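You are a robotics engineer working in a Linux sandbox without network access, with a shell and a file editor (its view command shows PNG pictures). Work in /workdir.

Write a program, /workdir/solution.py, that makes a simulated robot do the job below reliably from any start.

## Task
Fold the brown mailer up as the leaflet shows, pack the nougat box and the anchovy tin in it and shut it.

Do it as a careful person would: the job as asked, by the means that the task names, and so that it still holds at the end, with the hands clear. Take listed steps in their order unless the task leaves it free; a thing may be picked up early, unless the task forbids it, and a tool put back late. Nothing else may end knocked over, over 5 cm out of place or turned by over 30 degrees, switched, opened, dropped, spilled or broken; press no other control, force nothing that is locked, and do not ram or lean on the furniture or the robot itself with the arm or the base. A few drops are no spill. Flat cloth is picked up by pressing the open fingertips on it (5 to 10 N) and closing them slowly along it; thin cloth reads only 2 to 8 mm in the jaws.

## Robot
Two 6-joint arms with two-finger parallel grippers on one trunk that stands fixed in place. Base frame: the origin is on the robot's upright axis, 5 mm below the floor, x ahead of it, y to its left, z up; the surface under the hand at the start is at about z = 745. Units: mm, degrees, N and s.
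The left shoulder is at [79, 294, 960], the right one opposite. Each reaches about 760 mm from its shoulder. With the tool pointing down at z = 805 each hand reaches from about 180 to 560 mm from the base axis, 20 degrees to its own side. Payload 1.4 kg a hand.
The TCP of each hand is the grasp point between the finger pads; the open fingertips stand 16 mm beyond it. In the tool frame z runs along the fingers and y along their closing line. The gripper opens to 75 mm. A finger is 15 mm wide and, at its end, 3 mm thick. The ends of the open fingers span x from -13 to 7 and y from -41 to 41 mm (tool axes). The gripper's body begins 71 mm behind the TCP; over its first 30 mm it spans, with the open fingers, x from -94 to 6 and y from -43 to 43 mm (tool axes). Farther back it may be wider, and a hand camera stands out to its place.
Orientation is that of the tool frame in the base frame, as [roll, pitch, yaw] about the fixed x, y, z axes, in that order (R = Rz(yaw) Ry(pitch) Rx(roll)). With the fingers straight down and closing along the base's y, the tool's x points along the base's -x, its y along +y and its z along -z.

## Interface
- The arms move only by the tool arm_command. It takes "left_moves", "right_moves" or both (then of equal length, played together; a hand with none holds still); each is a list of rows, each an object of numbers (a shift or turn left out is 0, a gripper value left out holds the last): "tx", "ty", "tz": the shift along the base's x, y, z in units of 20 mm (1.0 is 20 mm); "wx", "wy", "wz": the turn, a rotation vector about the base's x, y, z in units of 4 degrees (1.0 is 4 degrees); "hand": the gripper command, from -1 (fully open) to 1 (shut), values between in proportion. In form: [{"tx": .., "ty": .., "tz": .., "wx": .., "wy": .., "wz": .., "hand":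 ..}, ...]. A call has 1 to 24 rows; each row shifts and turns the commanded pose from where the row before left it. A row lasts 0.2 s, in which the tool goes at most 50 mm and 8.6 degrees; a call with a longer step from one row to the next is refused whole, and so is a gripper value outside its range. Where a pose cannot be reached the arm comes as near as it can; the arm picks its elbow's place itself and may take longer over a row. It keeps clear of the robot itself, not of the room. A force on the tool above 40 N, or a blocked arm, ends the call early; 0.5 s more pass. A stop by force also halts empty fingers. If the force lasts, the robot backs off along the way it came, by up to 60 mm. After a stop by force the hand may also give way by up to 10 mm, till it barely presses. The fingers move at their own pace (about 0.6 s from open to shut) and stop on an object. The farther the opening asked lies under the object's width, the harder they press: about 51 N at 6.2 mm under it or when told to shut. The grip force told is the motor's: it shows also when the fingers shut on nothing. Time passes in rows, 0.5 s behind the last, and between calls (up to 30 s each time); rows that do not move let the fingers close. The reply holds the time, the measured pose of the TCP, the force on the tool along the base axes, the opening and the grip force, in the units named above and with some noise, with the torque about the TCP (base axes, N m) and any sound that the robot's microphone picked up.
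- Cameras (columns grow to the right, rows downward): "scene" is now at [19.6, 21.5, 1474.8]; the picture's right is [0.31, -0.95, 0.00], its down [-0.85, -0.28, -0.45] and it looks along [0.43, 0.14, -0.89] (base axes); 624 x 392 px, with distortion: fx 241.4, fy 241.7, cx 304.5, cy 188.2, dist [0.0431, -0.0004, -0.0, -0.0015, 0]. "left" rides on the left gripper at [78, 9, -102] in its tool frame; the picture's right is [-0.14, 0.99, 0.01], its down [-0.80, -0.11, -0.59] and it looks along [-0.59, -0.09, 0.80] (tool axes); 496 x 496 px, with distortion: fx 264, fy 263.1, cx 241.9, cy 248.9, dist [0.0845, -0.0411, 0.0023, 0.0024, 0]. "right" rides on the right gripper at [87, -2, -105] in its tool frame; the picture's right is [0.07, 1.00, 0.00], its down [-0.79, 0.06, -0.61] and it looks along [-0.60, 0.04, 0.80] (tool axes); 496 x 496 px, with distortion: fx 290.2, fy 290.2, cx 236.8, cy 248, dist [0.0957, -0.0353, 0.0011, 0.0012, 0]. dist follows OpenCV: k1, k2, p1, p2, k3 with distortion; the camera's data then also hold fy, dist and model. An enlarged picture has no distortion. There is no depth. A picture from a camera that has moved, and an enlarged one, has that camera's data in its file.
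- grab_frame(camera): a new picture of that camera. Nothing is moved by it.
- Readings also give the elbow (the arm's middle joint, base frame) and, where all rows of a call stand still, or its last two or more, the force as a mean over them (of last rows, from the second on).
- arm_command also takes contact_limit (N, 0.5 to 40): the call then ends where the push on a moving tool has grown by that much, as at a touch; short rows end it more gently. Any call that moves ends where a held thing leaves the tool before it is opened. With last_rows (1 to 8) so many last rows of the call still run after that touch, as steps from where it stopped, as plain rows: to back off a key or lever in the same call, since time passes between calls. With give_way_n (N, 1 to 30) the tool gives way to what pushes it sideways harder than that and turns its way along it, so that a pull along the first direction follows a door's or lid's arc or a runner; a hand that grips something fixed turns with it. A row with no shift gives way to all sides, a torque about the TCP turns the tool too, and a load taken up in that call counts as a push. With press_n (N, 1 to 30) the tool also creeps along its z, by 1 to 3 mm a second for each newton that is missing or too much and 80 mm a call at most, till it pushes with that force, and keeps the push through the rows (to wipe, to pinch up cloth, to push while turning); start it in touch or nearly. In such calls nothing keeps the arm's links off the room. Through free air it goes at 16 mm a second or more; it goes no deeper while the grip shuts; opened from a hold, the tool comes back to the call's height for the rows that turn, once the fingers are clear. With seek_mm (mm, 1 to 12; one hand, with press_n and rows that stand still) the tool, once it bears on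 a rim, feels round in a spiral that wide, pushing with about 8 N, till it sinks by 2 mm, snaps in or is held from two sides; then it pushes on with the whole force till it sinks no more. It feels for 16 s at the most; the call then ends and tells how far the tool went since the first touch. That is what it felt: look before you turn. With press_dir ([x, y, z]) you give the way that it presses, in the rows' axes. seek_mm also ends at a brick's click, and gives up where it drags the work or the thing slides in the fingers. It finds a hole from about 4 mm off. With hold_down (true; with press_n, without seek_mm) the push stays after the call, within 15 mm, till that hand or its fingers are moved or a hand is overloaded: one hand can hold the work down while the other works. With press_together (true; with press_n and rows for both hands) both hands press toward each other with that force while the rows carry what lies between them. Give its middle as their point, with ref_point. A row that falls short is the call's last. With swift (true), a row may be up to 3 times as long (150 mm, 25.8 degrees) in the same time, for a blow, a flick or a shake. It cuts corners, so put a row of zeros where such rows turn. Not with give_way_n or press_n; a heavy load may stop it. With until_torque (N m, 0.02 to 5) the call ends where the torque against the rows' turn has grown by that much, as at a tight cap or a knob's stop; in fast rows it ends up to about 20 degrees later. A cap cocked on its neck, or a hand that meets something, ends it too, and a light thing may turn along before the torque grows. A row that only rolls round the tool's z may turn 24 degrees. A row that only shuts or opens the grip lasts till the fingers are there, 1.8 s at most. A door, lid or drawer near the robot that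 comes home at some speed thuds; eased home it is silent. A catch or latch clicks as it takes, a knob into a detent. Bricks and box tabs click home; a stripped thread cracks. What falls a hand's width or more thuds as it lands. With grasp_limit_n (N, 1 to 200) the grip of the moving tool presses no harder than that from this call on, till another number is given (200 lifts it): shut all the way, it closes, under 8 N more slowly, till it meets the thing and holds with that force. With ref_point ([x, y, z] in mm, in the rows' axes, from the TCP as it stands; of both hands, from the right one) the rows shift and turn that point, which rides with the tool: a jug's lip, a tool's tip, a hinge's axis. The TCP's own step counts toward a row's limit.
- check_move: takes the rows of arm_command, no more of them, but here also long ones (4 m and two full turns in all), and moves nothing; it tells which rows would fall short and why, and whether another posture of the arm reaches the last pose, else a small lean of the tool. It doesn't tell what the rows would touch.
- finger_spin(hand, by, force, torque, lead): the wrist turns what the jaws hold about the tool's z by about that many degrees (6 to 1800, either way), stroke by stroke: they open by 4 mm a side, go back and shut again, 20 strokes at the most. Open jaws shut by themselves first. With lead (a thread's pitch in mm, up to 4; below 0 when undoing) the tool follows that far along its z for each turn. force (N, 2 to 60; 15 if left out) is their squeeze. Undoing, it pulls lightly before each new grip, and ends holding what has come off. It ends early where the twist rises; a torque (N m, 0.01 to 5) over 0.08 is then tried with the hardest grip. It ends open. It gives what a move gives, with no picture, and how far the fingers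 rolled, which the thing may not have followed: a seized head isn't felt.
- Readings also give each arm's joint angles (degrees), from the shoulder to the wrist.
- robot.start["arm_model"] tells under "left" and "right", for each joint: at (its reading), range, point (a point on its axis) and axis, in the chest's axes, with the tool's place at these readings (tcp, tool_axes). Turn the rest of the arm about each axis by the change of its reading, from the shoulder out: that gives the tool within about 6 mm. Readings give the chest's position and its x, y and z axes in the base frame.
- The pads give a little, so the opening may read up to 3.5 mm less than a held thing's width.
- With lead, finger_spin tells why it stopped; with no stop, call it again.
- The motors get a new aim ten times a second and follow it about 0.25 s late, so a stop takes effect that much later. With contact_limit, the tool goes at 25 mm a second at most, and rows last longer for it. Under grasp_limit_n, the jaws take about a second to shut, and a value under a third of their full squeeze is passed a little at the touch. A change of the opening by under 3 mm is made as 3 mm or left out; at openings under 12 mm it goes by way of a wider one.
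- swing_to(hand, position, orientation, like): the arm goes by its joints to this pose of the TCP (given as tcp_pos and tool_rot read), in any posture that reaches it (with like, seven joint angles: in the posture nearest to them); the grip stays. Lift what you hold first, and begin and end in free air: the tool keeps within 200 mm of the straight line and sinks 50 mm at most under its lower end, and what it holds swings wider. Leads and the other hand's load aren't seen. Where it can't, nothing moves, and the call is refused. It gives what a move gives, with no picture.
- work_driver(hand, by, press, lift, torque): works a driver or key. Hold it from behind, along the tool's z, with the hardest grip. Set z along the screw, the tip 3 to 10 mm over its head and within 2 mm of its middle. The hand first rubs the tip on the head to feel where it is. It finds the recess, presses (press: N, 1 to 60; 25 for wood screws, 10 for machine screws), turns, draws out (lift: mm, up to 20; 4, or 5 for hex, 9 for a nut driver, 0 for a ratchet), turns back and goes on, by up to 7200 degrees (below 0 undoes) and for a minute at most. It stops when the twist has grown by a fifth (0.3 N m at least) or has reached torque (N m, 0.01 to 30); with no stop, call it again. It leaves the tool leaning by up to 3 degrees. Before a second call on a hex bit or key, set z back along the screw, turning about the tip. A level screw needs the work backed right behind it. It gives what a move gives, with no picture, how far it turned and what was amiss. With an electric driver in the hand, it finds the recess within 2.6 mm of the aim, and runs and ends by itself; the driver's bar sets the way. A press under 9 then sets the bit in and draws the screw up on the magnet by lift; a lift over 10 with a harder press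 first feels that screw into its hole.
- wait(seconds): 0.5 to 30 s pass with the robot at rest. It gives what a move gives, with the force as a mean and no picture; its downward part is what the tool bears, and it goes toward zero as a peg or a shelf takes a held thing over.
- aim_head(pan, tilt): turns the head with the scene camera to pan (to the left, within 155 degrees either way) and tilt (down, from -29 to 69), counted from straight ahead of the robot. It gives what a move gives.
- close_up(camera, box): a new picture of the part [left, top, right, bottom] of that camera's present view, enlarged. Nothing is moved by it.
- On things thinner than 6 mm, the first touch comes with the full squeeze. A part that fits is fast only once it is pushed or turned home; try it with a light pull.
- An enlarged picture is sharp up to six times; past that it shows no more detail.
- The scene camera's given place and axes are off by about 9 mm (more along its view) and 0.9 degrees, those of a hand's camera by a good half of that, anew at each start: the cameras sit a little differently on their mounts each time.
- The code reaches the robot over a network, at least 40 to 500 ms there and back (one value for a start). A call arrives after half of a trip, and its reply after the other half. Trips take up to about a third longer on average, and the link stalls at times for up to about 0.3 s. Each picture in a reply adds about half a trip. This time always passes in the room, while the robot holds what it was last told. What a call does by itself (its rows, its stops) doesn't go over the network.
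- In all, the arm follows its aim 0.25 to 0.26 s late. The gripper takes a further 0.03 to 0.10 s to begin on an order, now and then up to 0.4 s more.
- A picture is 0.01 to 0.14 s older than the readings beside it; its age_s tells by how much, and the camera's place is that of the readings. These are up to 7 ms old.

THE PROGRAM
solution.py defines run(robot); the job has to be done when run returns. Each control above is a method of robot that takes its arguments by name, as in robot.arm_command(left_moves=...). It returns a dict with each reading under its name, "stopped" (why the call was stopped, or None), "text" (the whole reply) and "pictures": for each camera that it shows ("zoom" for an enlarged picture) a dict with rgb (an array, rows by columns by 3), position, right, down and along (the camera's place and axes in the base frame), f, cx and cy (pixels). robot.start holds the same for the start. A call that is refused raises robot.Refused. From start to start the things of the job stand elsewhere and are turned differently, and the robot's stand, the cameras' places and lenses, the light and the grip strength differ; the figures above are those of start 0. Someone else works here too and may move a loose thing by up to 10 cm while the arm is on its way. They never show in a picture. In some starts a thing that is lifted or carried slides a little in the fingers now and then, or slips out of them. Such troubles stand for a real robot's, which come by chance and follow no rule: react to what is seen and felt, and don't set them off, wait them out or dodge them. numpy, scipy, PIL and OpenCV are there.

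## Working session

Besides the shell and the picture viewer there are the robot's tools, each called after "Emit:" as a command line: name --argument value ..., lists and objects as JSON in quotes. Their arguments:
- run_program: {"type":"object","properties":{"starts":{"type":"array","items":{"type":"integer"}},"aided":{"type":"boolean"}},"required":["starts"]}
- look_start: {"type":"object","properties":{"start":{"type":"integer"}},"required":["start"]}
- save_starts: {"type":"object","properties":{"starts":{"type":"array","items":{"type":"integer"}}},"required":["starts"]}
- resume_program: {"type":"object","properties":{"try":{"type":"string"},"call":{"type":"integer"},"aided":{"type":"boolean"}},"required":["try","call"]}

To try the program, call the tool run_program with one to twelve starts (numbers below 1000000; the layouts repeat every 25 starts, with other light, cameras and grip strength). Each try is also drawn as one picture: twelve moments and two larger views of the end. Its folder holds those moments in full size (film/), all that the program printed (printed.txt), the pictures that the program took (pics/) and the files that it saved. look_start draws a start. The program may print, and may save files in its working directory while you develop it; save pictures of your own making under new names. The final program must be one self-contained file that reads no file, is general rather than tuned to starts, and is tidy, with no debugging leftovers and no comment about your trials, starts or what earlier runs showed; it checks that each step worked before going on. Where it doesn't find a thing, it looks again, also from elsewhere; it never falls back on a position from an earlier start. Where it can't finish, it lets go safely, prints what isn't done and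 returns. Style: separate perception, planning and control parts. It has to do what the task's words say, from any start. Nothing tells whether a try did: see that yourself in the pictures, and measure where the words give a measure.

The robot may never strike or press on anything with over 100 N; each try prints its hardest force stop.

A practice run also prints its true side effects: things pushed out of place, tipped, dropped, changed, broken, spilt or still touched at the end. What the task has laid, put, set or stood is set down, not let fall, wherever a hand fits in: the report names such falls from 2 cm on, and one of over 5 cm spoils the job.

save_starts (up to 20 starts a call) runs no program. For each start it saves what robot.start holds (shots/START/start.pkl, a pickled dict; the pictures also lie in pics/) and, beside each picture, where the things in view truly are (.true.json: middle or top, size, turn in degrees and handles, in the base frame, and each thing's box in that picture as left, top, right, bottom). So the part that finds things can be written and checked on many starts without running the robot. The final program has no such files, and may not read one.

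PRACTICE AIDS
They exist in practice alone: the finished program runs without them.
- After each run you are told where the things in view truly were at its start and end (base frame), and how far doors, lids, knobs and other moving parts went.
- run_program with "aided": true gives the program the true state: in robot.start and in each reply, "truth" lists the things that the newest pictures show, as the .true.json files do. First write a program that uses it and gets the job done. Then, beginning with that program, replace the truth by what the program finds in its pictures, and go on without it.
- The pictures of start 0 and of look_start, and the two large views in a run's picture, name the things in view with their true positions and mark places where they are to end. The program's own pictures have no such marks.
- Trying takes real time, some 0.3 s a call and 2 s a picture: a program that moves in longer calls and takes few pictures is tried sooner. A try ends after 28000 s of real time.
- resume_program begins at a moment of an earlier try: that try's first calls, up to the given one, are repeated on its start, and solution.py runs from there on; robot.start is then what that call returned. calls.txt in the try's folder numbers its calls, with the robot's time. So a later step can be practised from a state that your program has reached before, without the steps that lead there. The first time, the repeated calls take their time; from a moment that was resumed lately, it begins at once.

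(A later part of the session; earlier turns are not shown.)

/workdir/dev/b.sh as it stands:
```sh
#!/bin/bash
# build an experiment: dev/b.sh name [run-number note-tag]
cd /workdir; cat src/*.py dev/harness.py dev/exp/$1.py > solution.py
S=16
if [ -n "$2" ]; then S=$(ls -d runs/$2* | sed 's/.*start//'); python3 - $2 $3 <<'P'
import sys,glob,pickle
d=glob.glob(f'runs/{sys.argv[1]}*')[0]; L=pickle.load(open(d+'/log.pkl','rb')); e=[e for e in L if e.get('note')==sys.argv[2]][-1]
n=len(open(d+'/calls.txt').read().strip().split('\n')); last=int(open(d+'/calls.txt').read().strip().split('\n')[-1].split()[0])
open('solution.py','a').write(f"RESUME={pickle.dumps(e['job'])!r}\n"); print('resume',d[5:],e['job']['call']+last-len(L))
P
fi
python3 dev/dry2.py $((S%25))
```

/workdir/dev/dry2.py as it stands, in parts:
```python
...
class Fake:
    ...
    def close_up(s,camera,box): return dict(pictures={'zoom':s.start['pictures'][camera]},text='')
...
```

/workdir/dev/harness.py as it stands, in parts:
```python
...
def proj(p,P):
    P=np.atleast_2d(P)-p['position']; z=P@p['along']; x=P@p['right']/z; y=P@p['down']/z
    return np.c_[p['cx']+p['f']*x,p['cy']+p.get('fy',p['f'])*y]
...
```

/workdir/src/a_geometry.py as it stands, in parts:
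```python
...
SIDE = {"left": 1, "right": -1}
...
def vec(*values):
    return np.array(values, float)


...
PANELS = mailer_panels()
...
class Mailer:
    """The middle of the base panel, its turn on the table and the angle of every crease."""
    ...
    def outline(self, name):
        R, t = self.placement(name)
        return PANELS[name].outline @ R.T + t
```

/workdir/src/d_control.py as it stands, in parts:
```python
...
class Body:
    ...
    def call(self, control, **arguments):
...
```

View /workdir/dev/m.png

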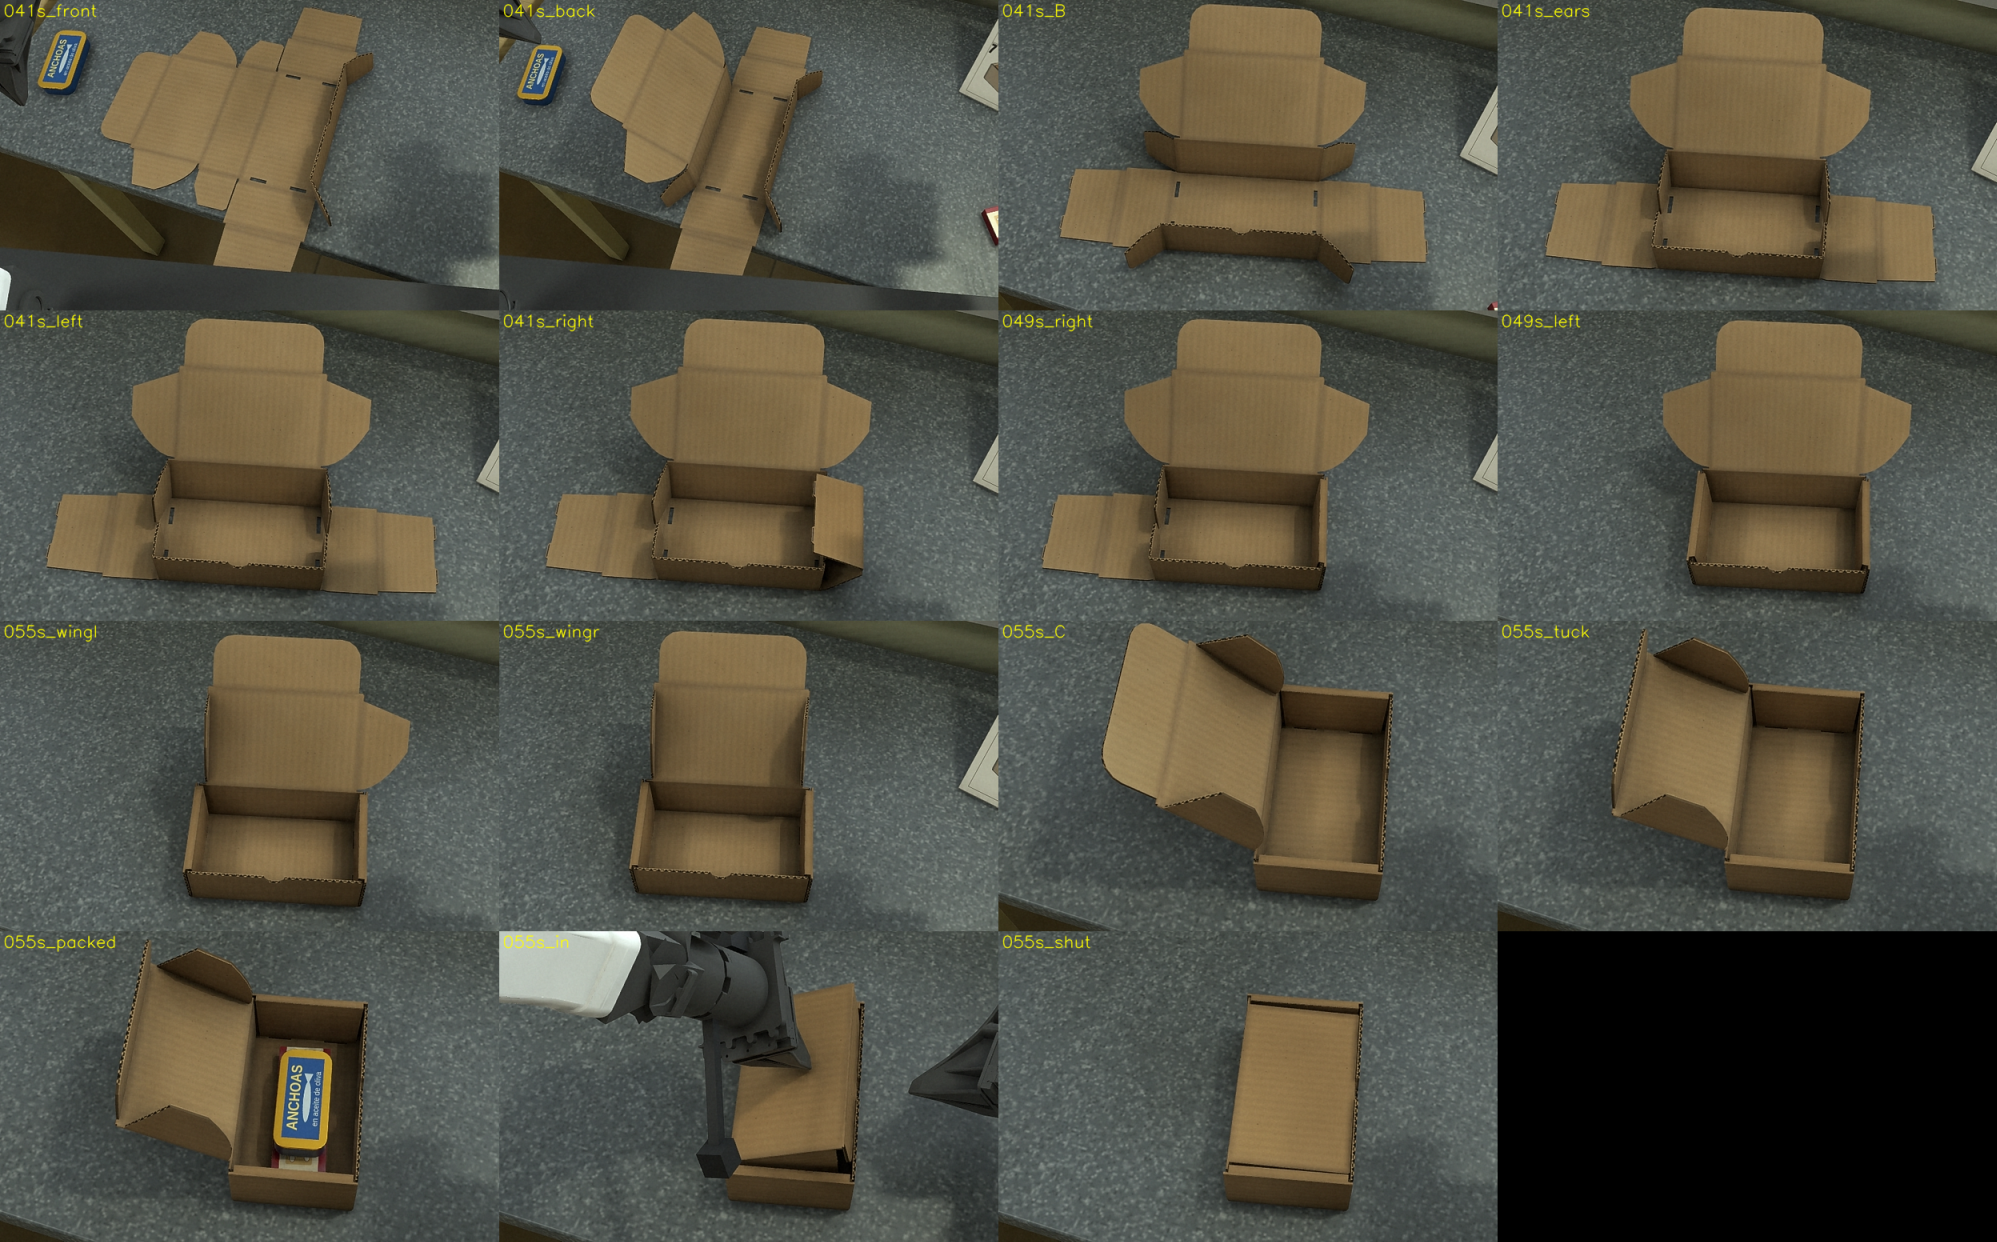

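```bash
cd /workdir && cat > dev/exp/s1.py <<'E'
def go(j):
    b=j.body; t=b.robot
    b.call('aim_head',pan=5,tilt=62)
    for h in SIDE: b.call('swing_to',hand=h,position=[215,400*SIDE[h],960],orientation=[180,0,180])
    t.tag='scene'; sc=t.grab_frame(camera='scene')['pictures']['scene']
    def zoom(tag,P):
        u=proj(sc,P); t.tag=tag; t.close_up(camera='scene',box=[float(v) for v in (*np.maximum(u.min(0),0),*np.minimum(u.max(0),(624,392)))])
    zoom('tl',[(170,0,740),(850,0,740),(170,650,740),(850,650,740)]); zoom('tr',[(170,50,740),(850,50,740),(170,-600,740),(850,-600,740),(700,-300,1000)])
    T={x['name']:x for x in t.start.get('truth',[])}
    if not T: return
    m=T['brown mailer']; M=Mailer(vec(*m['centre']),m['yaw']); P=np.vstack([M.outline(n) for n in PANELS]); zoom('blank',np.r_[P+[20,20,0],P-[20,20,0]])
    for n in('nougat box','anchovy tin'):
        x=t.truth.get(n) or T.get(n)
        if x: zoom(n,np.array(x['centre'])+[[90,90,0],[-90,-90,0]])
E
dev/b.sh s1
```

```text
dry done
```

Emit:
run_program --starts '[26,27,28,29,30,31,32,35,37,38,40,43]' --aided true

```text
start 26: the program ran to its end; ended at 4 s after 9 calls; force stops 0; side effects: none; picture: runs/056_start26/film.png
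truly, at the start (base frame, mm): brown mailer middle [480.0, 114.0, 744.0], turned -72.0 degrees; nougat box middle [461.0, 516.0, 751.0], turned -109.0 degrees; brown mailer inside top [484.0, 115.0, 745.0], turned -72.0 degrees; anchovy tin middle [535.0, -206.0, 752.0], turned -36.0 degrees; brown mailer left front ear middle [366.0, 197.0, 744.0], turned to -0.0 degrees (shut 90.0, open 0.0); brown mailer left inner wall middle [421.0, 296.0, 744.0], turned to 0.0 degrees (shut 90.0, open 0.0); brown mailer left wall top middle [432.0, 264.0, 744.0], turned to 0.0 degrees (shut 90.0, open 0.0); brown mailer left outer wall middle [442.0, 232.0, 744.0], turned to -0.0 degrees (shut 90.0, open 0.0); brown mailer front wall middle [400.0, 88.0, 744.0], turned to 0.0 degrees (shut 90.0, open 0.0); brown mailer left back ear middle [524.0, 248.0, 744.0], turned to 0.0 degrees (shut 90.0, open 0.0); brown mailer back wall middle [560.0, 140.0, 744.0], turned to -0.0 degrees (shut 90.0, open 0.0); brown mailer right front ear middle [435.0, -20.0, 744.0], turned to -0.0 degrees (shut 90.0, open 0.0); brown mailer left lid wing middle [608.0, 265.0, 744.0], turned to 0.0 degrees (shut 90.0, open 0.0); brown mailer right outer wall middle [518.0, -4.0, 744.0], turned to -0.0 degrees (shut 90.0, open 0.0); brown mailer lid middle [639.0, 165.0, 744.0], turned to -0.0 degrees (shut 90.0, open 0.0); brown mailer right back ear middle [594.0, 31.0, 744.0], turned to -0.0 degrees (shut 90.0, open 0.0)
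truly, at the end (base frame, mm): brown mailer middle [480.0, 114.0, 744.0], turned -72.0 degrees; nougat box middle [461.0, 516.0, 751.0], turned -109.0 degrees; brown mailer inside top [484.0, 115.0, 745.0], turned -72.0 degrees; anchovy tin middle [535.0, -206.0, 752.0], turned -36.0 degrees; brown mailer left inner wall middle [421.0, 296.0, 744.0], turned to 0.0 degrees (shut 90.0, open 0.0); brown mailer left front ear middle [366.0, 197.0, 744.0], turned to -0.0 degrees (shut 90.0, open 0.0); brown mailer left wall top middle [432.0, 264.0, 744.0], turned to 0.0 degrees (shut 90.0, open 0.0); brown mailer left outer wall middle [442.0, 232.0, 744.0], turned to -0.0 degrees (shut 90.0, open 0.0); steel barrel middle [235.0, 754.0, 790.0], turned -127.0 degrees; brown mailer left back ear middle [524.0, 248.0, 744.0], turned to 0.0 degrees (shut 90.0, open 0.0); brown mailer front wall middle [400.0, 88.0, 744.0], turned to 0.0 degrees (shut 90.0, open 0.0)
truly, parts that move: brown mailer left front ear turns from 90 (shut) to 0 (open) degrees: -0 at the start, -0 to -0 on the way, -0 at the end; brown mailer left inner wall turns from 90 (shut) to 0 (open) degrees: 0 at the start, 0 to 0 on the way, 0 at the end; brown mailer left wall top turns from 90 (shut) to 0 (open) degrees: 0 at the start, 0 to 0 on the way, 0 at the end; brown mailer left outer wall turns from 90 (shut) to 0 (open) degrees: -0 at the start, -0 to -0 on the way, -0 at the end; brown mailer front wall turns from 90 (shut) to 0 (open) degrees: 0 at the start, 0 to 0 on the way, 0 at the end; brown mailer left back ear turns from 90 (shut) to 0 (open) degrees: 0 at the start, 0 to 0 on the way, 0 at the end; brown mailer back wall turns from 90 (shut) to 0 (open) degrees: -0 at the start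, -0 to -0 on the way, -0 at the end; brown mailer right front ear turns from 90 (shut) to 0 (open) degrees: -0 at the start, -0 to -0 on the way, -0 at the end

start 27: the program ran to its end; ended at 5 s after 9 calls; force stops 0; side effects: none; picture: runs/056_start27/film.png
truly, at the start (base frame, mm): brown mailer middle [462.0, 202.0, 738.0], turned -100.0 degrees; nougat box middle [468.0, 492.0, 745.0], turned 17.0 degrees; brown mailer inside top [465.0, 201.0, 740.0], turned -100.0 degrees; anchovy tin middle [459.0, -78.0, 746.0], turned 162.0 degrees; brown mailer left front ear middle [400.0, 329.0, 738.0], turned to -0.0 degrees (shut 90.0, open 0.0); brown mailer left inner wall middle [496.0, 390.0, 738.0], turned to 0.0 degrees (shut 90.0, open 0.0); brown mailer left wall top middle [490.0, 357.0, 738.0], turned to 0.0 degrees (shut 90.0, open 0.0); brown mailer left outer wall middle [484.0, 324.0, 738.0], turned to -0.0 degrees (shut 90.0, open 0.0); brown mailer front wall middle [379.0, 217.0, 738.0], turned to 0.0 degrees (shut 90.0, open 0.0)
truly, at the end (base frame, mm): brown mailer middle [462.0, 202.0, 738.0], turned -100.0 degrees; nougat box middle [468.0, 492.0, 745.0], turned 17.0 degrees; brown mailer inside top [465.0, 201.0, 740.0], turned -100.0 degrees; anchovy tin middle [459.0, -78.0, 746.0], turned 162.0 degrees; brown mailer left front ear middle [400.0, 329.0, 738.0], turned to -0.0 degrees (shut 90.0, open 0.0); brown mailer front wall middle [379.0, 217.0, 738.0], turned to 0.0 degrees (shut 90.0, open 0.0); brown mailer left wall top middle [490.0, 357.0, 738.0], turned to 0.0 degrees (shut 90.0, open 0.0); brown mailer left outer wall middle [484.0, 324.0, 738.0], turned to -0.0 degrees (shut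 90.0, open 0.0); brown mailer left inner wall middle [496.0, 390.0, 738.0], turned to 0.0 degrees (shut 90.0, open 0.0); brown mailer right front ear middle [359.0, 105.0, 738.0], turned to -0.0 degrees (shut 90.0, open 0.0); brown mailer left back ear middle [564.0, 299.0, 738.0], turned to 0.0 degrees (shut 90.0, open 0.0); brown mailer right outer wall middle [439.0, 80.0, 738.0], turned to -0.0 degrees (shut 90.0, open 0.0); brown mailer back wall middle [545.0, 187.0, 738.0], turned to -0.0 degrees (shut 90.0, open 0.0)
truly, parts that move: brown mailer left front ear turns from 90 (shut) to 0 (open) degrees: -0 at the start, -0 to -0 on the way, -0 at the end; brown mailer left inner wall turns from 90 (shut) to 0 (open) degrees: 0 at the start, 0 to 0 on the way, 0 at the end; brown mailer left wall top turns from 90 (shut) to 0 (open) degrees: 0 at the start, 0 to 0 on the way, 0 at the end; brown mailer left outer wall turns from 90 (shut) to 0 (open) degrees: -0 at the start, -0 to -0 on the way, -0 at the end; brown mailer front wall turns from 90 (shut) to 0 (open) degrees: 0 at the start, 0 to 0 on the way, 0 at the end; brown mailer right front ear turns from 90 (shut) to 0 (open) degrees: -0 at the start, -0 to -0 on the way, -0 at the end; brown mailer left back ear turns from 90 (shut) to 0 (open) degrees: 0 at the start, 0 to 0 on the way, 0 at the end; brown mailer right outer wall turns from 90 (shut) to 0 (open) degrees: -0 at the start, -0 to -0 on the way, -0 at the end

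start 28: the program ran to its end; ended at 7 s after 9 calls; force stops 0; side effects: none; picture: runs/056_start28/film.png
truly, at the start (base frame, mm): brown mailer middle [375.0, -83.0, 743.0], turned -83.0 degrees; nougat box middle [499.0, 216.0, 750.0], turned 142.0 degrees; brown mailer inside top [379.0, -83.0, 745.0], turned -83.0 degrees; anchovy tin middle [349.0, -456.0, 752.0], turned 149.0 degrees; brown mailer right front ear middle [306.0, -206.0, 743.0], turned to -0.0 degrees (shut 90.0, open 0.0); brown mailer left front ear middle [278.0, 19.0, 743.0], turned to -0.0 degrees (shut 90.0, open 0.0); brown mailer right outer wall middle [390.0, -206.0, 743.0], turned to -0.0 degrees (shut 90.0, open 0.0); brown mailer right wall top middle [394.0, -240.0, 743.0], turned to -0.0 degrees (shut 90.0, open 0.0); brown mailer left wall top middle [356.0, 73.0, 743.0], turned to 0.0 degrees (shut 90.0, open 0.0); brown mailer right inner wall middle [398.0, -273.0, 743.0], turned to 0.0 degrees (shut 90.0, open 0.0); brown mailer left inner wall middle [352.0, 106.0, 743.0], turned to 0.0 degrees (shut 90.0, open 0.0); brown mailer left outer wall middle [360.0, 40.0, 743.0], turned to -0.0 degrees (shut 90.0, open 0.0); brown mailer front wall middle [291.0, -94.0, 743.0], turned to 0.0 degrees (shut 90.0, open 0.0); brown mailer right back ear middle [471.0, -186.0, 743.0], turned to -0.0 degrees (shut 90.0, open 0.0); brown mailer left back ear middle [443.0, 40.0, 743.0], turned to 0.0 degrees (shut 90.0, open 0.0); brown mailer back wall middle [459.0, -73.0, 743.0], turned to -0.0 degrees (shut 90.0, open 0.0)
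truly, at the end (base frame, mm): brown mailer middle [375.0, -83.0, 743.0], turned -83.0 degrees; nougat box middle [499.0, 216.0, 750.0], turned 142.0 degrees; brown mailer inside top [379.0, -83.0, 745.0], turned -83.0 degrees; anchovy tin middle [349.0, -456.0, 752.0], turned 149.0 degrees; brown mailer right front ear middle [306.0, -206.0, 743.0], turned to -0.0 degrees (shut 90.0, open 0.0); brown mailer right inner wall middle [398.0, -273.0, 743.0], turned to 0.0 degrees (shut 90.0, open 0.0); piston middle [223.0, 640.0, 767.0], turned -96.0 degrees; brown mailer right wall top middle [394.0, -240.0, 743.0], turned to -0.0 degrees (shut 90.0, open 0.0); brown mailer right outer wall middle [390.0, -206.0, 743.0], turned to -0.0 degrees (shut 90.0, open 0.0); steel barrel middle [363.0, 678.0, 787.0], turned -155.0 degrees; mailer leaflet middle [544.0, -526.0, 874.0], turned -109.0 degrees; brown mailer front wall middle [291.0, -94.0, 743.0], turned to 0.0 degrees (shut 90.0, open 0.0); brown mailer left inner wall middle [352.0, 106.0, 743.0], turned to 0.0 degrees (shut 90.0, open 0.0); brown mailer right back ear middle [471.0, -186.0, 743.0], turned to -0.0 degrees (shut 90.0, open 0.0); brown mailer left wall top middle [356.0, 73.0, 743.0], turned to 0.0 degrees (shut 90.0, open 0.0); brown mailer left front ear middle [278.0, 19.0, 743.0], turned to -0.0 degrees (shut 90.0, open 0.0)
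truly, parts that move: brown mailer right front ear turns from 90 (shut) to 0 (open) degrees: -0 at the start, -0 to -0 on the way, -0 at the end; brown mailer left front ear turns from 90 (shut) to 0 (open) degrees: -0 at the start, -0 to -0 on the way, -0 at the end; brown mailer right outer wall turns from 90 (shut) to 0 (open) degrees: -0 at the start, -0 to -0 on the way, -0 at the end; brown mailer right wall top turns from 90 (shut) to 0 (open) degrees: -0 at the start, -0 to -0 on the way, -0 at the end; brown mailer left wall top turns from 90 (shut) to 0 (open) degrees: 0 at the start, 0 to 0 on the way, 0 at the end; brown mailer right inner wall turns from 90 (shut) to 0 (open) degrees: 0 at the start, 0 to 0 on the way, 0 at the end; brown mailer left inner wall turns from 90 (shut) to 0 (open) degrees: 0 at the start, 0 to 0 on the way, 0 at the end; brown mailer left outer wall turns from 90 (shut) to 0 (open) degrees: -0 at the start, -0 to -0 on the way, -0 at the end

start 29: the program ran to its end; ended at 5 s after 9 calls; force stops 0; side effects: none; picture: runs/056_start29/film.png
truly, at the start (base frame, mm): brown mailer middle [405.0, 170.0, 734.0], turned -174.0 degrees; nougat box middle [393.0, 462.0, 741.0], turned 31.0 degrees; brown mailer inside top [406.0, 166.0, 736.0], turned -174.0 degrees; anchovy tin middle [382.0, -194.0, 743.0], turned 121.0 degrees; brown mailer right lid wing middle [320.0, -8.0, 734.0], turned to 0.0 degrees (shut 90.0, open 0.0); brown mailer right back ear middle [301.0, 76.0, 734.0], turned to 0.0 degrees (shut 90.0, open 0.0); brown mailer right front ear middle [284.0, 241.0, 734.0], turned to -0.0 degrees (shut 90.0, open 0.0); brown mailer right wall top middle [249.0, 154.0, 734.0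], turned to -0.0 degrees (shut 90.0, open 0.0); brown mailer right outer wall middle [282.0, 157.0, 734.0], turned to -0.0 degrees (shut 90.0, open 0.0); brown mailer right inner wall middle [215.0, 150.0, 734.0], turned to -0.0 degrees (shut 90.0, open 0.0); brown mailer lid middle [423.0, 4.0, 734.0], turned to -0.0 degrees (shut 90.0, open 0.0); brown mailer back wall middle [415.0, 86.0, 734.0], turned to -0.0 degrees (shut 90.0, open 0.0); brown mailer front wall middle [396.0, 254.0, 734.0], turned to 0.0 degrees (shut 90.0, open 0.0); brown mailer tuck flap middle [432.0, -75.0, 734.0], turned to -0.0 degrees (shut 90.0, open 0.0); brown mailer left lid wing middle [527.0, 15.0, 734.0], turned to 0.0 degrees (shut 90.0, open 0.0); brown mailer left front ear middle [510.0, 265.0, 734.0], turned to -0.0 degrees (shut 90.0, open 0.0)
truly, at the end (base frame, mm): brown mailer middle [405.0, 170.0, 734.0], turned -174.0 degrees; nougat box middle [393.0, 462.0, 741.0], turned 31.0 degrees; brown mailer inside top [406.0, 166.0, 736.0], turned -174.0 degrees; anchovy tin middle [382.0, -194.0, 743.0], turned 121.0 degrees; brown mailer right front ear middle [284.0, 241.0, 734.0], turned to -0.0 degrees (shut 90.0, open 0.0); brown mailer front wall middle [396.0, 254.0, 734.0], turned to 0.0 degrees (shut 90.0, open 0.0); brown mailer right wall top middle [249.0, 154.0, 734.0], turned to -0.0 degrees (shut 90.0, open 0.0); brown mailer right inner wall middle [215.0, 150.0, 734.0], turned to -0.0 degrees (shut 90.0, open 0.0); brown mailer right outer wall middle [282.0, 157.0, 734.0], turned to -0.0 degrees (shut 90.0, open 0.0); brown mailer left front ear middle [510.0, 265.0, 734.0], turned to -0.0 degrees (shut 90.0, open 0.0); brown mailer right back ear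 middle [301.0, 76.0, 734.0], turned to 0.0 degrees (shut 90.0, open 0.0); brown mailer back wall middle [415.0, 86.0, 734.0], turned to -0.0 degrees (shut 90.0, open 0.0); brown mailer left outer wall middle [529.0, 184.0, 734.0], turned to -0.0 degrees (shut 90.0, open 0.0); brown mailer tuck flap middle [432.0, -75.0, 734.0], turned to -0.0 degrees (shut 90.0, open 0.0)
truly, parts that move: brown mailer right lid wing turns from 90 (shut) to 0 (open) degrees: 0 at the start, 0 to 0 on the way, 0 at the end; brown mailer right back ear turns from 90 (shut) to 0 (open) degrees: 0 at the start, 0 to 0 on the way, 0 at the end; brown mailer right front ear turns from 90 (shut) to 0 (open) degrees: -0 at the start, -0 to -0 on the way, -0 at the end; brown mailer right wall top turns from 90 (shut) to 0 (open) degrees: -0 at the start, -0 to -0 on the way, -0 at the end; brown mailer right outer wall turns from 90 (shut) to 0 (open) degrees: -0 at the start, -0 to -0 on the way, -0 at the end; brown mailer right inner wall turns from 90 (shut) to 0 (open) degrees: -0 at the start, -0 to -0 on the way, -0 at the end; brown mailer lid turns from 90 (shut) to 0 (open) degrees: -0 at the start, -0 to -0 on the way, -0 at the end; brown mailer back wall turns from 90 (shut) to 0 (open) degrees: -0 at the start, -0 to -0 on the way, -0 at the end

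start 30: the program ran to its end; ended at 4 s after 9 calls; force stops 0; side effects: none; picture: runs/056_start30/film.png
truly, at the start (base frame, mm): brown mailer middle [450.0, -121.0, 748.0], turned -107.0 degrees; nougat box middle [595.0, 167.0, 755.0], turned 126.0 degrees; brown mailer inside top [454.0, -122.0, 750.0], turned -107.0 degrees; anchovy tin middle [374.0, -380.0, 756.0], turned -35.0 degrees; brown mailer right front ear middle [337.0, -205.0, 748.0], turned to -0.0 degrees (shut 90.0, open 0.0); brown mailer front wall middle [370.0, -96.0, 748.0], turned to 0.0 degrees (shut 90.0, open 0.0); brown mailer right outer wall middle [414.0, -240.0, 748.0], turned to -0.0 degrees (shut 90.0, open 0.0); brown mailer right wall top middle [404.0, -272.0, 748.0], turned to 0.0 degrees (shut 90.0, open 0.0); brown mailer right inner wall middle [394.0, -304.0, 748.0], turned to 0.0 degrees (shut 90.0, open 0.0); brown mailer right back ear middle [496.0, -254.0, 748.0], turned to -0.0 degrees (shut 90.0, open 0.0); piston middle [388.0, 671.0, 771.0], turned -46.0 degrees; brown mailer left front ear middle [404.0, 12.0, 748.0], turned to -0.0 degrees (shut 90.0, open 0.0); brown mailer back wall middle [531.0, -146.0, 748.0], turned to -0.0 degrees (shut 90.0, open 0.0); steel barrel middle [528.0, 643.0, 792.0], turned -44.0 degrees; brown mailer left outer wall middle [487.0, -3.0, 748.0], turned to -0.0 degrees (shut 90.0, open 0.0); brown mailer left wall top middle [497.0, 30.0, 748.0], turned to 0.0 degrees (shut 90.0, open 0.0)
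truly, at the end (base frame, mm): brown mailer middle [450.0, -121.0, 748.0], turned -107.0 degrees; nougat box middle [595.0, 167.0, 755.0], turned 126.0 degrees; brown mailer inside top [454.0, -122.0, 750.0], turned -107.0 degrees; anchovy tin middle [374.0, -380.0, 756.0], turned -35.0 degrees; brown mailer right inner wall middle [394.0, -304.0, 748.0], turned to 0.0 degrees (shut 90.0, open 0.0); brown mailer right wall top middle [404.0, -272.0, 748.0], turned to 0.0 degrees (shut 90.0, open 0.0); brown mailer right front ear middle [337.0, -205.0, 748.0], turned to -0.0 degrees (shut 90.0, open 0.0); brown mailer right outer wall middle [414.0, -240.0, 748.0], turned to -0.0 degrees (shut 90.0, open 0.0); piston middle [388.0, 671.0, 771.0], turned -46.0 degrees; brown mailer right back ear middle [496.0, -254.0, 748.0], turned to -0.0 degrees (shut 90.0, open 0.0); brown mailer front wall middle [370.0, -96.0, 748.0], turned to 0.0 degrees (shut 90.0, open 0.0); steel barrel middle [528.0, 643.0, 792.0], turned -44.0 degrees; brown mailer right lid wing middle [580.0, -270.0, 748.0], turned to 0.0 degrees (shut 90.0, open 0.0)
truly, parts that move: brown mailer right front ear turns from 90 (shut) to 0 (open) degrees: -0 at the start, -0 to -0 on the way, -0 at the end; brown mailer front wall turns from 90 (shut) to 0 (open) degrees: 0 at the start, 0 to 0 on the way, 0 at the end; brown mailer right outer wall turns from 90 (shut) to 0 (open) degrees: -0 at the start, -0 to -0 on the way, -0 at the end; brown mailer right wall top turns from 90 (shut) to 0 (open) degrees: 0 at the start, 0 to 0 on the way, 0 at the end; brown mailer right inner wall turns from 90 (shut) to 0 (open) degrees: 0 at the start, 0 to 0 on the way, 0 at the end; brown mailer right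 back ear turns from 90 (shut) to 0 (open) degrees: -0 at the start, -0 to -0 on the way, -0 at the end; brown mailer left front ear turns from 90 (shut) to 0 (open) degrees: -0 at the start, -0 to -0 on the way, -0 at the end; brown mailer back wall turns from 90 (shut) to 0 (open) degrees: -0 at the start, -0 to -0 on the way, -0 at the end

start 31: the program ran to its end; ended at 6 s after 9 calls; force stops 0; side effects: none; picture: runs/056_start31/film.png
truly, at the start (base frame, mm): brown mailer middle [292.0, 138.0, 743.0], turned -70.0 degrees; nougat box middle [241.0, 533.0, 750.0], turned -19.0 degrees; brown mailer inside top [295.0, 139.0, 744.0], turned -70.0 degrees; anchovy tin middle [387.0, -98.0, 750.0], turned 12.0 degrees; brown mailer right front ear middle [251.0, 3.0, 743.0], turned to -0.0 degrees (shut 90.0, open 0.0); brown mailer right outer wall middle [333.0, 21.0, 743.0], turned to -0.0 degrees (shut 90.0, open 0.0); brown mailer right wall top middle [344.0, -11.0, 743.0], turned to 0.0 degrees (shut 90.0, open 0.0); brown mailer right inner wall middle [356.0, -42.0, 743.0], turned to 0.0 degrees (shut 90.0, open 0.0); brown mailer front wall middle [212.0, 109.0, 743.0], turned to 0.0 degrees (shut 90.0, open 0.0); brown mailer right back ear middle [408.0, 58.0, 743.0], turned to -0.0 degrees (shut 90.0, open 0.0); brown mailer left inner wall middle [228.0, 318.0, 743.0], turned to 0.0 degrees (shut 90.0, open 0.0); brown mailer left wall top middle [239.0, 286.0, 743.0], turned to 0.0 degrees (shut 90.0, open 0.0); brown mailer left back ear middle [332.0, 273.0, 743.0], turned to 0.0 degrees (shut 90.0, open 0.0); brown mailer back wall middle [371.0, 166.0, 743.0], turned to -0.0 degrees (shut 90.0, open 0.0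); brown mailer left outer wall middle [250.0, 254.0, 743.0], turned to -0.0 degrees (shut 90.0, open 0.0); brown mailer left lid wing middle [415.0, 292.0, 743.0], turned to 0.0 degrees (shut 90.0, open 0.0)
truly, at the end (base frame, mm): brown mailer middle [292.0, 138.0, 743.0], turned -70.0 degrees; nougat box middle [241.0, 533.0, 750.0], turned -19.0 degrees; brown mailer inside top [295.0, 139.0, 744.0], turned -70.0 degrees; anchovy tin middle [387.0, -98.0, 750.0], turned 12.0 degrees; brown mailer left inner wall middle [228.0, 318.0, 743.0], turned to 0.0 degrees (shut 90.0, open 0.0); brown mailer left wall top middle [239.0, 286.0, 743.0], turned to 0.0 degrees (shut 90.0, open 0.0); brown mailer left outer wall middle [250.0, 254.0, 743.0], turned to -0.0 degrees (shut 90.0, open 0.0); brown mailer left back ear middle [332.0, 273.0, 743.0], turned to 0.0 degrees (shut 90.0, open 0.0); brown mailer left front ear middle [175.0, 217.0, 743.0], turned to -0.0 degrees (shut 90.0, open 0.0); brown mailer left lid wing middle [415.0, 292.0, 743.0], turned to 0.0 degrees (shut 90.0, open 0.0); brown mailer back wall middle [371.0, 166.0, 743.0], turned to -0.0 degrees (shut 90.0, open 0.0); brown mailer front wall middle [212.0, 109.0, 743.0], turned to 0.0 degrees (shut 90.0, open 0.0); brown mailer lid middle [450.0, 194.0, 743.0], turned to -0.0 degrees (shut 90.0, open 0.0); brown mailer tuck flap middle [524.0, 220.0, 743.0], turned to -0.0 degrees (shut 90.0, open 0.0); brown mailer right inner wall middle [356.0, -42.0, 743.0], turned to 0.0 degrees (shut 90.0, open 0.0); brown mailer right back ear middle [408.0, 58.0, 743.0], turned to -0.0 degrees (shut 90.0, open 0.0)
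truly, parts that move: brown mailer right front ear turns from 90 (shut) to 0 (open) degrees: -0 at the start, -0 to -0 on the way, -0 at the end; brown mailer right outer wall turns from 90 (shut) to 0 (open) degrees: -0 at the start, -0 to -0 on the way, -0 at the end; brown mailer right wall top turns from 90 (shut) to 0 (open) degrees: 0 at the start, 0 to 0 on the way, 0 at the end; brown mailer right inner wall turns from 90 (shut) to 0 (open) degrees: 0 at the start, 0 to 0 on the way, 0 at the end; brown mailer front wall turns from 90 (shut) to 0 (open) degrees: 0 at the start, 0 to 0 on the way, 0 at the end; brown mailer right back ear turns from 90 (shut) to 0 (open) degrees: -0 at the start, -0 to -0 on the way, -0 at the end; brown mailer left inner wall turns from 90 (shut) to 0 (open) degrees: 0 at the start, 0 to 0 on the way, 0 at the end; brown mailer left wall top turns from 90 (shut) to 0 (open) degrees: 0 at the start, 0 to 0 on the way, 0 at the end

start 32: the program ran to its end; ended at 6 s after 9 calls; force stops 0; side effects: none; picture: runs/056_start32/film.png
truly, at the start (base frame, mm): brown mailer middle [465.0, -73.0, 750.0], turned -105.0 degrees; nougat box middle [461.0, 237.0, 757.0], turned -81.0 degrees; brown mailer inside top [468.0, -74.0, 751.0], turned -105.0 degrees; anchovy tin middle [418.0, -465.0, 758.0], turned 104.0 degrees; brown mailer right front ear middle [355.0, -162.0, 750.0], turned to -0.0 degrees (shut 90.0, open 0.0); brown mailer left front ear middle [413.0, 58.0, 750.0], turned to -0.0 degrees (shut 90.0, open 0.0); brown mailer front wall middle [383.0, -52.0, 750.0], turned to 0.0 degrees (shut 90.0, open 0.0); brown mailer right outer wall middle [433.0, -193.0, 750.0], turned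 to -0.0 degrees (shut 90.0, open 0.0); brown mailer right wall top middle [425.0, -226.0, 750.0], turned to -0.0 degrees (shut 90.0, open 0.0); brown mailer right inner wall middle [416.0, -258.0, 750.0], turned to 0.0 degrees (shut 90.0, open 0.0); brown mailer left outer wall middle [496.0, 47.0, 750.0], turned to -0.0 degrees (shut 90.0, open 0.0); brown mailer left wall top middle [504.0, 80.0, 750.0], turned to 0.0 degrees (shut 90.0, open 0.0); brown mailer left inner wall middle [513.0, 112.0, 750.0], turned to 0.0 degrees (shut 90.0, open 0.0); brown mailer right back ear middle [516.0, -204.0, 750.0], turned to -0.0 degrees (shut 90.0, open 0.0); brown mailer back wall middle [547.0, -94.0, 750.0], turned to -0.0 degrees (shut 90.0, open 0.0); brown mailer left back ear middle [574.0, 16.0, 750.0], turned to 0.0 degrees (shut 90.0, open 0.0)
truly, at the end (base frame, mm): brown mailer middle [465.0, -73.0, 750.0], turned -105.0 degrees; nougat box middle [461.0, 237.0, 757.0], turned -81.0 degrees; brown mailer inside top [468.0, -74.0, 751.0], turned -105.0 degrees; anchovy tin middle [418.0, -465.0, 758.0], turned 104.0 degrees; piston middle [283.0, 602.0, 773.0], turned -64.0 degrees; steel barrel middle [389.0, 590.0, 800.0], turned -54.0 degrees; brown mailer right inner wall middle [416.0, -258.0, 750.0], turned to 0.0 degrees (shut 90.0, open 0.0); brown mailer right wall top middle [425.0, -226.0, 750.0], turned to -0.0 degrees (shut 90.0, open 0.0); brown mailer right front ear middle [355.0, -162.0, 750.0], turned to -0.0 degrees (shut 90.0, open 0.0); brown mailer right outer wall middle [433.0, -193.0, 750.0], turned to -0.0 degrees (shut 90.0, open 0.0); brown mailer right back ear middle [516.0, -204.0, 750.0], turned to -0.0 degrees (shut 90.0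, open 0.0); brown mailer left front ear middle [413.0, 58.0, 750.0], turned to -0.0 degrees (shut 90.0, open 0.0); brown mailer front wall middle [383.0, -52.0, 750.0], turned to 0.0 degrees (shut 90.0, open 0.0)
truly, parts that move: brown mailer right front ear turns from 90 (shut) to 0 (open) degrees: -0 at the start, -0 to -0 on the way, -0 at the end; brown mailer left front ear turns from 90 (shut) to 0 (open) degrees: -0 at the start, -0 to -0 on the way, -0 at the end; brown mailer front wall turns from 90 (shut) to 0 (open) degrees: 0 at the start, 0 to 0 on the way, 0 at the end; brown mailer right outer wall turns from 90 (shut) to 0 (open) degrees: -0 at the start, -0 to -0 on the way, -0 at the end; brown mailer right wall top turns from 90 (shut) to 0 (open) degrees: -0 at the start, -0 to -0 on the way, -0 at the end; brown mailer right inner wall turns from 90 (shut) to 0 (open) degrees: 0 at the start, 0 to 0 on the way, 0 at the end; brown mailer left outer wall turns from 90 (shut) to 0 (open) degrees: -0 at the start, -0 to -0 on the way, -0 at the end; brown mailer left wall top turns from 90 (shut) to 0 (open) degrees: 0 at the start, 0 to 0 on the way, 0 at the end

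start 35: the program ran to its end; ended at 7 s after 9 calls; force stops 0; side effects: none; picture: runs/056_start35/film.png
truly, at the start (base frame, mm): brown mailer middle [509.0, 151.0, 741.0], turned 8.0 degrees; nougat box middle [399.0, 477.0, 748.0], turned -166.0 degrees; brown mailer inside top [509.0, 155.0, 743.0], turned 8.0 degrees; anchovy tin middle [463.0, -33.0, 749.0], turned -17.0 degrees; piston middle [105.0, 819.0, 762.0], turned -101.0 degrees; brown mailer left lid wing middle [382.0, 302.0, 741.0], turned to -0.0 degrees (shut 90.0, open 0.0); brown mailer tuck flap middle [474.0, 395.0, 741.0], turned to -0.0 degrees (shut 90.0, open 0.0); steel barrel middle [196.0, 904.0, 792.0], turned -114.0 degrees; mailer leaflet middle [670.0, -186.0, 872.0], turned -85.0 degrees; brown mailer lid middle [485.0, 317.0, 741.0], turned to 0.0 degrees (shut 90.0, open 0.0); brown mailer left back ear middle [385.0, 217.0, 741.0], turned to 0.0 degrees (shut 90.0, open 0.0)
truly, at the end (base frame, mm): brown mailer middle [509.0, 151.0, 741.0], turned 8.0 degrees; nougat box middle [399.0, 477.0, 748.0], turned -166.0 degrees; brown mailer inside top [509.0, 155.0, 743.0], turned 8.0 degrees; anchovy tin middle [463.0, -33.0, 749.0], turned -17.0 degrees; brown mailer left lid wing middle [382.0, 302.0, 741.0], turned to -0.0 degrees (shut 90.0, open 0.0); brown mailer left back ear middle [385.0, 217.0, 741.0], turned to 0.0 degrees (shut 90.0, open 0.0); brown mailer tuck flap middle [474.0, 395.0, 741.0], turned to -0.0 degrees (shut 90.0, open 0.0); brown mailer lid middle [485.0, 317.0, 741.0], turned to 0.0 degrees (shut 90.0, open 0.0); brown mailer left inner wall middle [320.0, 124.0, 741.0], turned to -0.0 degrees (shut 90.0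, open 0.0); brown mailer left wall top middle [353.0, 128.0, 741.0], turned to -0.0 degrees (shut 90.0, open 0.0); brown mailer left outer wall middle [386.0, 133.0, 741.0], turned to 0.0 degrees (shut 90.0, open 0.0); brown mailer back wall middle [497.0, 235.0, 741.0], turned to 0.0 degrees (shut 90.0, open 0.0); brown mailer right lid wing middle [588.0, 332.0, 741.0], turned to 0.0 degrees (shut 90.0, open 0.0)
truly, parts that move: brown mailer left lid wing turns from 90 (shut) to 0 (open) degrees: -0 at the start, -0 to -0 on the way, -0 at the end; brown mailer tuck flap turns from 90 (shut) to 0 (open) degrees: -0 at the start, -0 to -0 on the way, -0 at the end; brown mailer lid turns from 90 (shut) to 0 (open) degrees: 0 at the start, 0 to 0 on the way, 0 at the end; brown mailer left back ear turns from 90 (shut) to 0 (open) degrees: 0 at the start, 0 to 0 on the way, 0 at the end; brown mailer left inner wall turns from 90 (shut) to 0 (open) degrees: -0 at the start, -0 to -0 on the way, -0 at the end; brown mailer left wall top turns from 90 (shut) to 0 (open) degrees: -0 at the start, -0 to -0 on the way, -0 at the end; brown mailer left outer wall turns from 90 (shut) to 0 (open) degrees: 0 at the start, 0 to 0 on the way, 0 at the end; brown mailer back wall turns from 90 (shut) to 0 (open) degrees: 0 at the start, 0 to 0 on the way, 0 at the end

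start 37: the program ran to its end; ended at 8 s after 9 calls; force stops 0; side effects: none; picture: runs/056_start37/film.png
truly, at the start (base frame, mm): brown mailer middle [371.0, -13.0, 746.0], turned -87.0 degrees; nougat box middle [438.0, 332.0, 753.0], turned -54.0 degrees; brown mailer inside top [375.0, -13.0, 748.0], turned -87.0 degrees; anchovy tin middle [311.0, -292.0, 755.0], turned -157.0 degrees; brown mailer right front ear middle [294.0, -131.0, 746.0], turned to -0.0 degrees (shut 90.0, open 0.0); brown mailer left front ear middle [282.0, 96.0, 746.0], turned to -0.0 degrees (shut 90.0, open 0.0); brown mailer left outer wall middle [364.0, 111.0, 746.0], turned to -0.0 degrees (shut 90.0, open 0.0); brown mailer left wall top middle [362.0, 144.0, 746.0], turned to 0.0 degrees (shut 90.0, open 0.0); brown mailer right outer wall middle [377.0, -137.0, 746.0], turned to -0.0 degrees (shut 90.0, open 0.0); brown mailer left inner wall middle [360.0, 178.0, 746.0], turned to 0.0 degrees (shut 90.0, open 0.0); brown mailer right wall top middle [379.0, -171.0, 746.0], turned to -0.0 degrees (shut 90.0, open 0.0); brown mailer front wall middle [287.0, -18.0, 746.0], turned to 0.0 degrees (shut 90.0, open 0.0); brown mailer right inner wall middle [381.0, -204.0, 746.0], turned to 0.0 degrees (shut 90.0, open 0.0); brown mailer left back ear middle [448.0, 105.0, 746.0], turned to 0.0 degrees (shut 90.0, open 0.0); brown mailer right back ear middle [460.0, -122.0, 746.0], turned to -0.0 degrees (shut 90.0, open 0.0); brown mailer back wall middle [455.0, -9.0, 746.0], turned to -0.0 degrees (shut 90.0, open 0.0)
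truly, at the end (base frame, mm): brown mailer middle [371.0, -13.0, 746.0], turned -87.0 degrees; nougat box middle [438.0, 332.0, 753.0], turned -54.0 degrees; brown mailer inside top [375.0, -13.0, 748.0], turned -87.0 degrees; anchovy tin middle [311.0, -292.0, 755.0], turned -157.0 degrees; brown mailer right inner wall middle [381.0, -204.0, 746.0], turned to 0.0 degrees (shut 90.0, open 0.0); brown mailer left inner wall middle [360.0, 178.0, 746.0], turned to 0.0 degrees (shut 90.0, open 0.0); piston middle [209.0, 701.0, 768.0], turned -123.0 degrees; brown mailer right wall top middle [379.0, -171.0, 746.0], turned to -0.0 degrees (shut 90.0, open 0.0); brown mailer right front ear middle [294.0, -131.0, 746.0], turned to -0.0 degrees (shut 90.0, open 0.0); brown mailer left wall top middle [362.0, 144.0, 746.0], turned to 0.0 degrees (shut 90.0, open 0.0); brown mailer right outer wall middle [377.0, -137.0, 746.0], turned to -0.0 degrees (shut 90.0, open 0.0); mailer leaflet middle [588.0, -421.0, 877.0], turned -107.0 degrees; brown mailer left front ear middle [282.0, 96.0, 746.0], turned to -0.0 degrees (shut 90.0, open 0.0); brown mailer left outer wall middle [364.0, 111.0, 746.0], turned to -0.0 degrees (shut 90.0, open 0.0); steel barrel middle [352.0, 775.0, 789.0], turned -121.0 degrees; brown mailer right back ear middle [460.0, -122.0, 746.0], turned to -0.0 degrees (shut 90.0, open 0.0)
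truly, parts that move: brown mailer right front ear turns from 90 (shut) to 0 (open) degrees: -0 at the start, -0 to -0 on the way, -0 at the end; brown mailer left front ear turns from 90 (shut) to 0 (open) degrees: -0 at the start, -0 to -0 on the way, -0 at the end; brown mailer left outer wall turns from 90 (shut) to 0 (open) degrees: -0 at the start, -0 to -0 on the way, -0 at the end; brown mailer left wall top turns from 90 (shut) to 0 (open) degrees: 0 at the start, 0 to 0 on the way, 0 at the end; brown mailer right outer wall turns from 90 (shut) to 0 (open) degrees: -0 at the start, -0 to -0 on the way, -0 at the end; brown mailer left inner wall turns from 90 (shut) to 0 (open) degrees: 0 at the start, 0 to 0 on the way, 0 at the end; brown mailer right wall top turns from 90 (shut) to 0 (open) degrees: -0 at the start, -0 to -0 on the way, -0 at the end; brown mailer front wall turns from 90 (shut) to 0 (open) degrees: 0 at the start, 0 to 0 on the way, 0 at the end

start 38: the program ran to its end; ended at 8 s after 9 calls; force stops 0; side effects: none; picture: runs/056_start38/film.png
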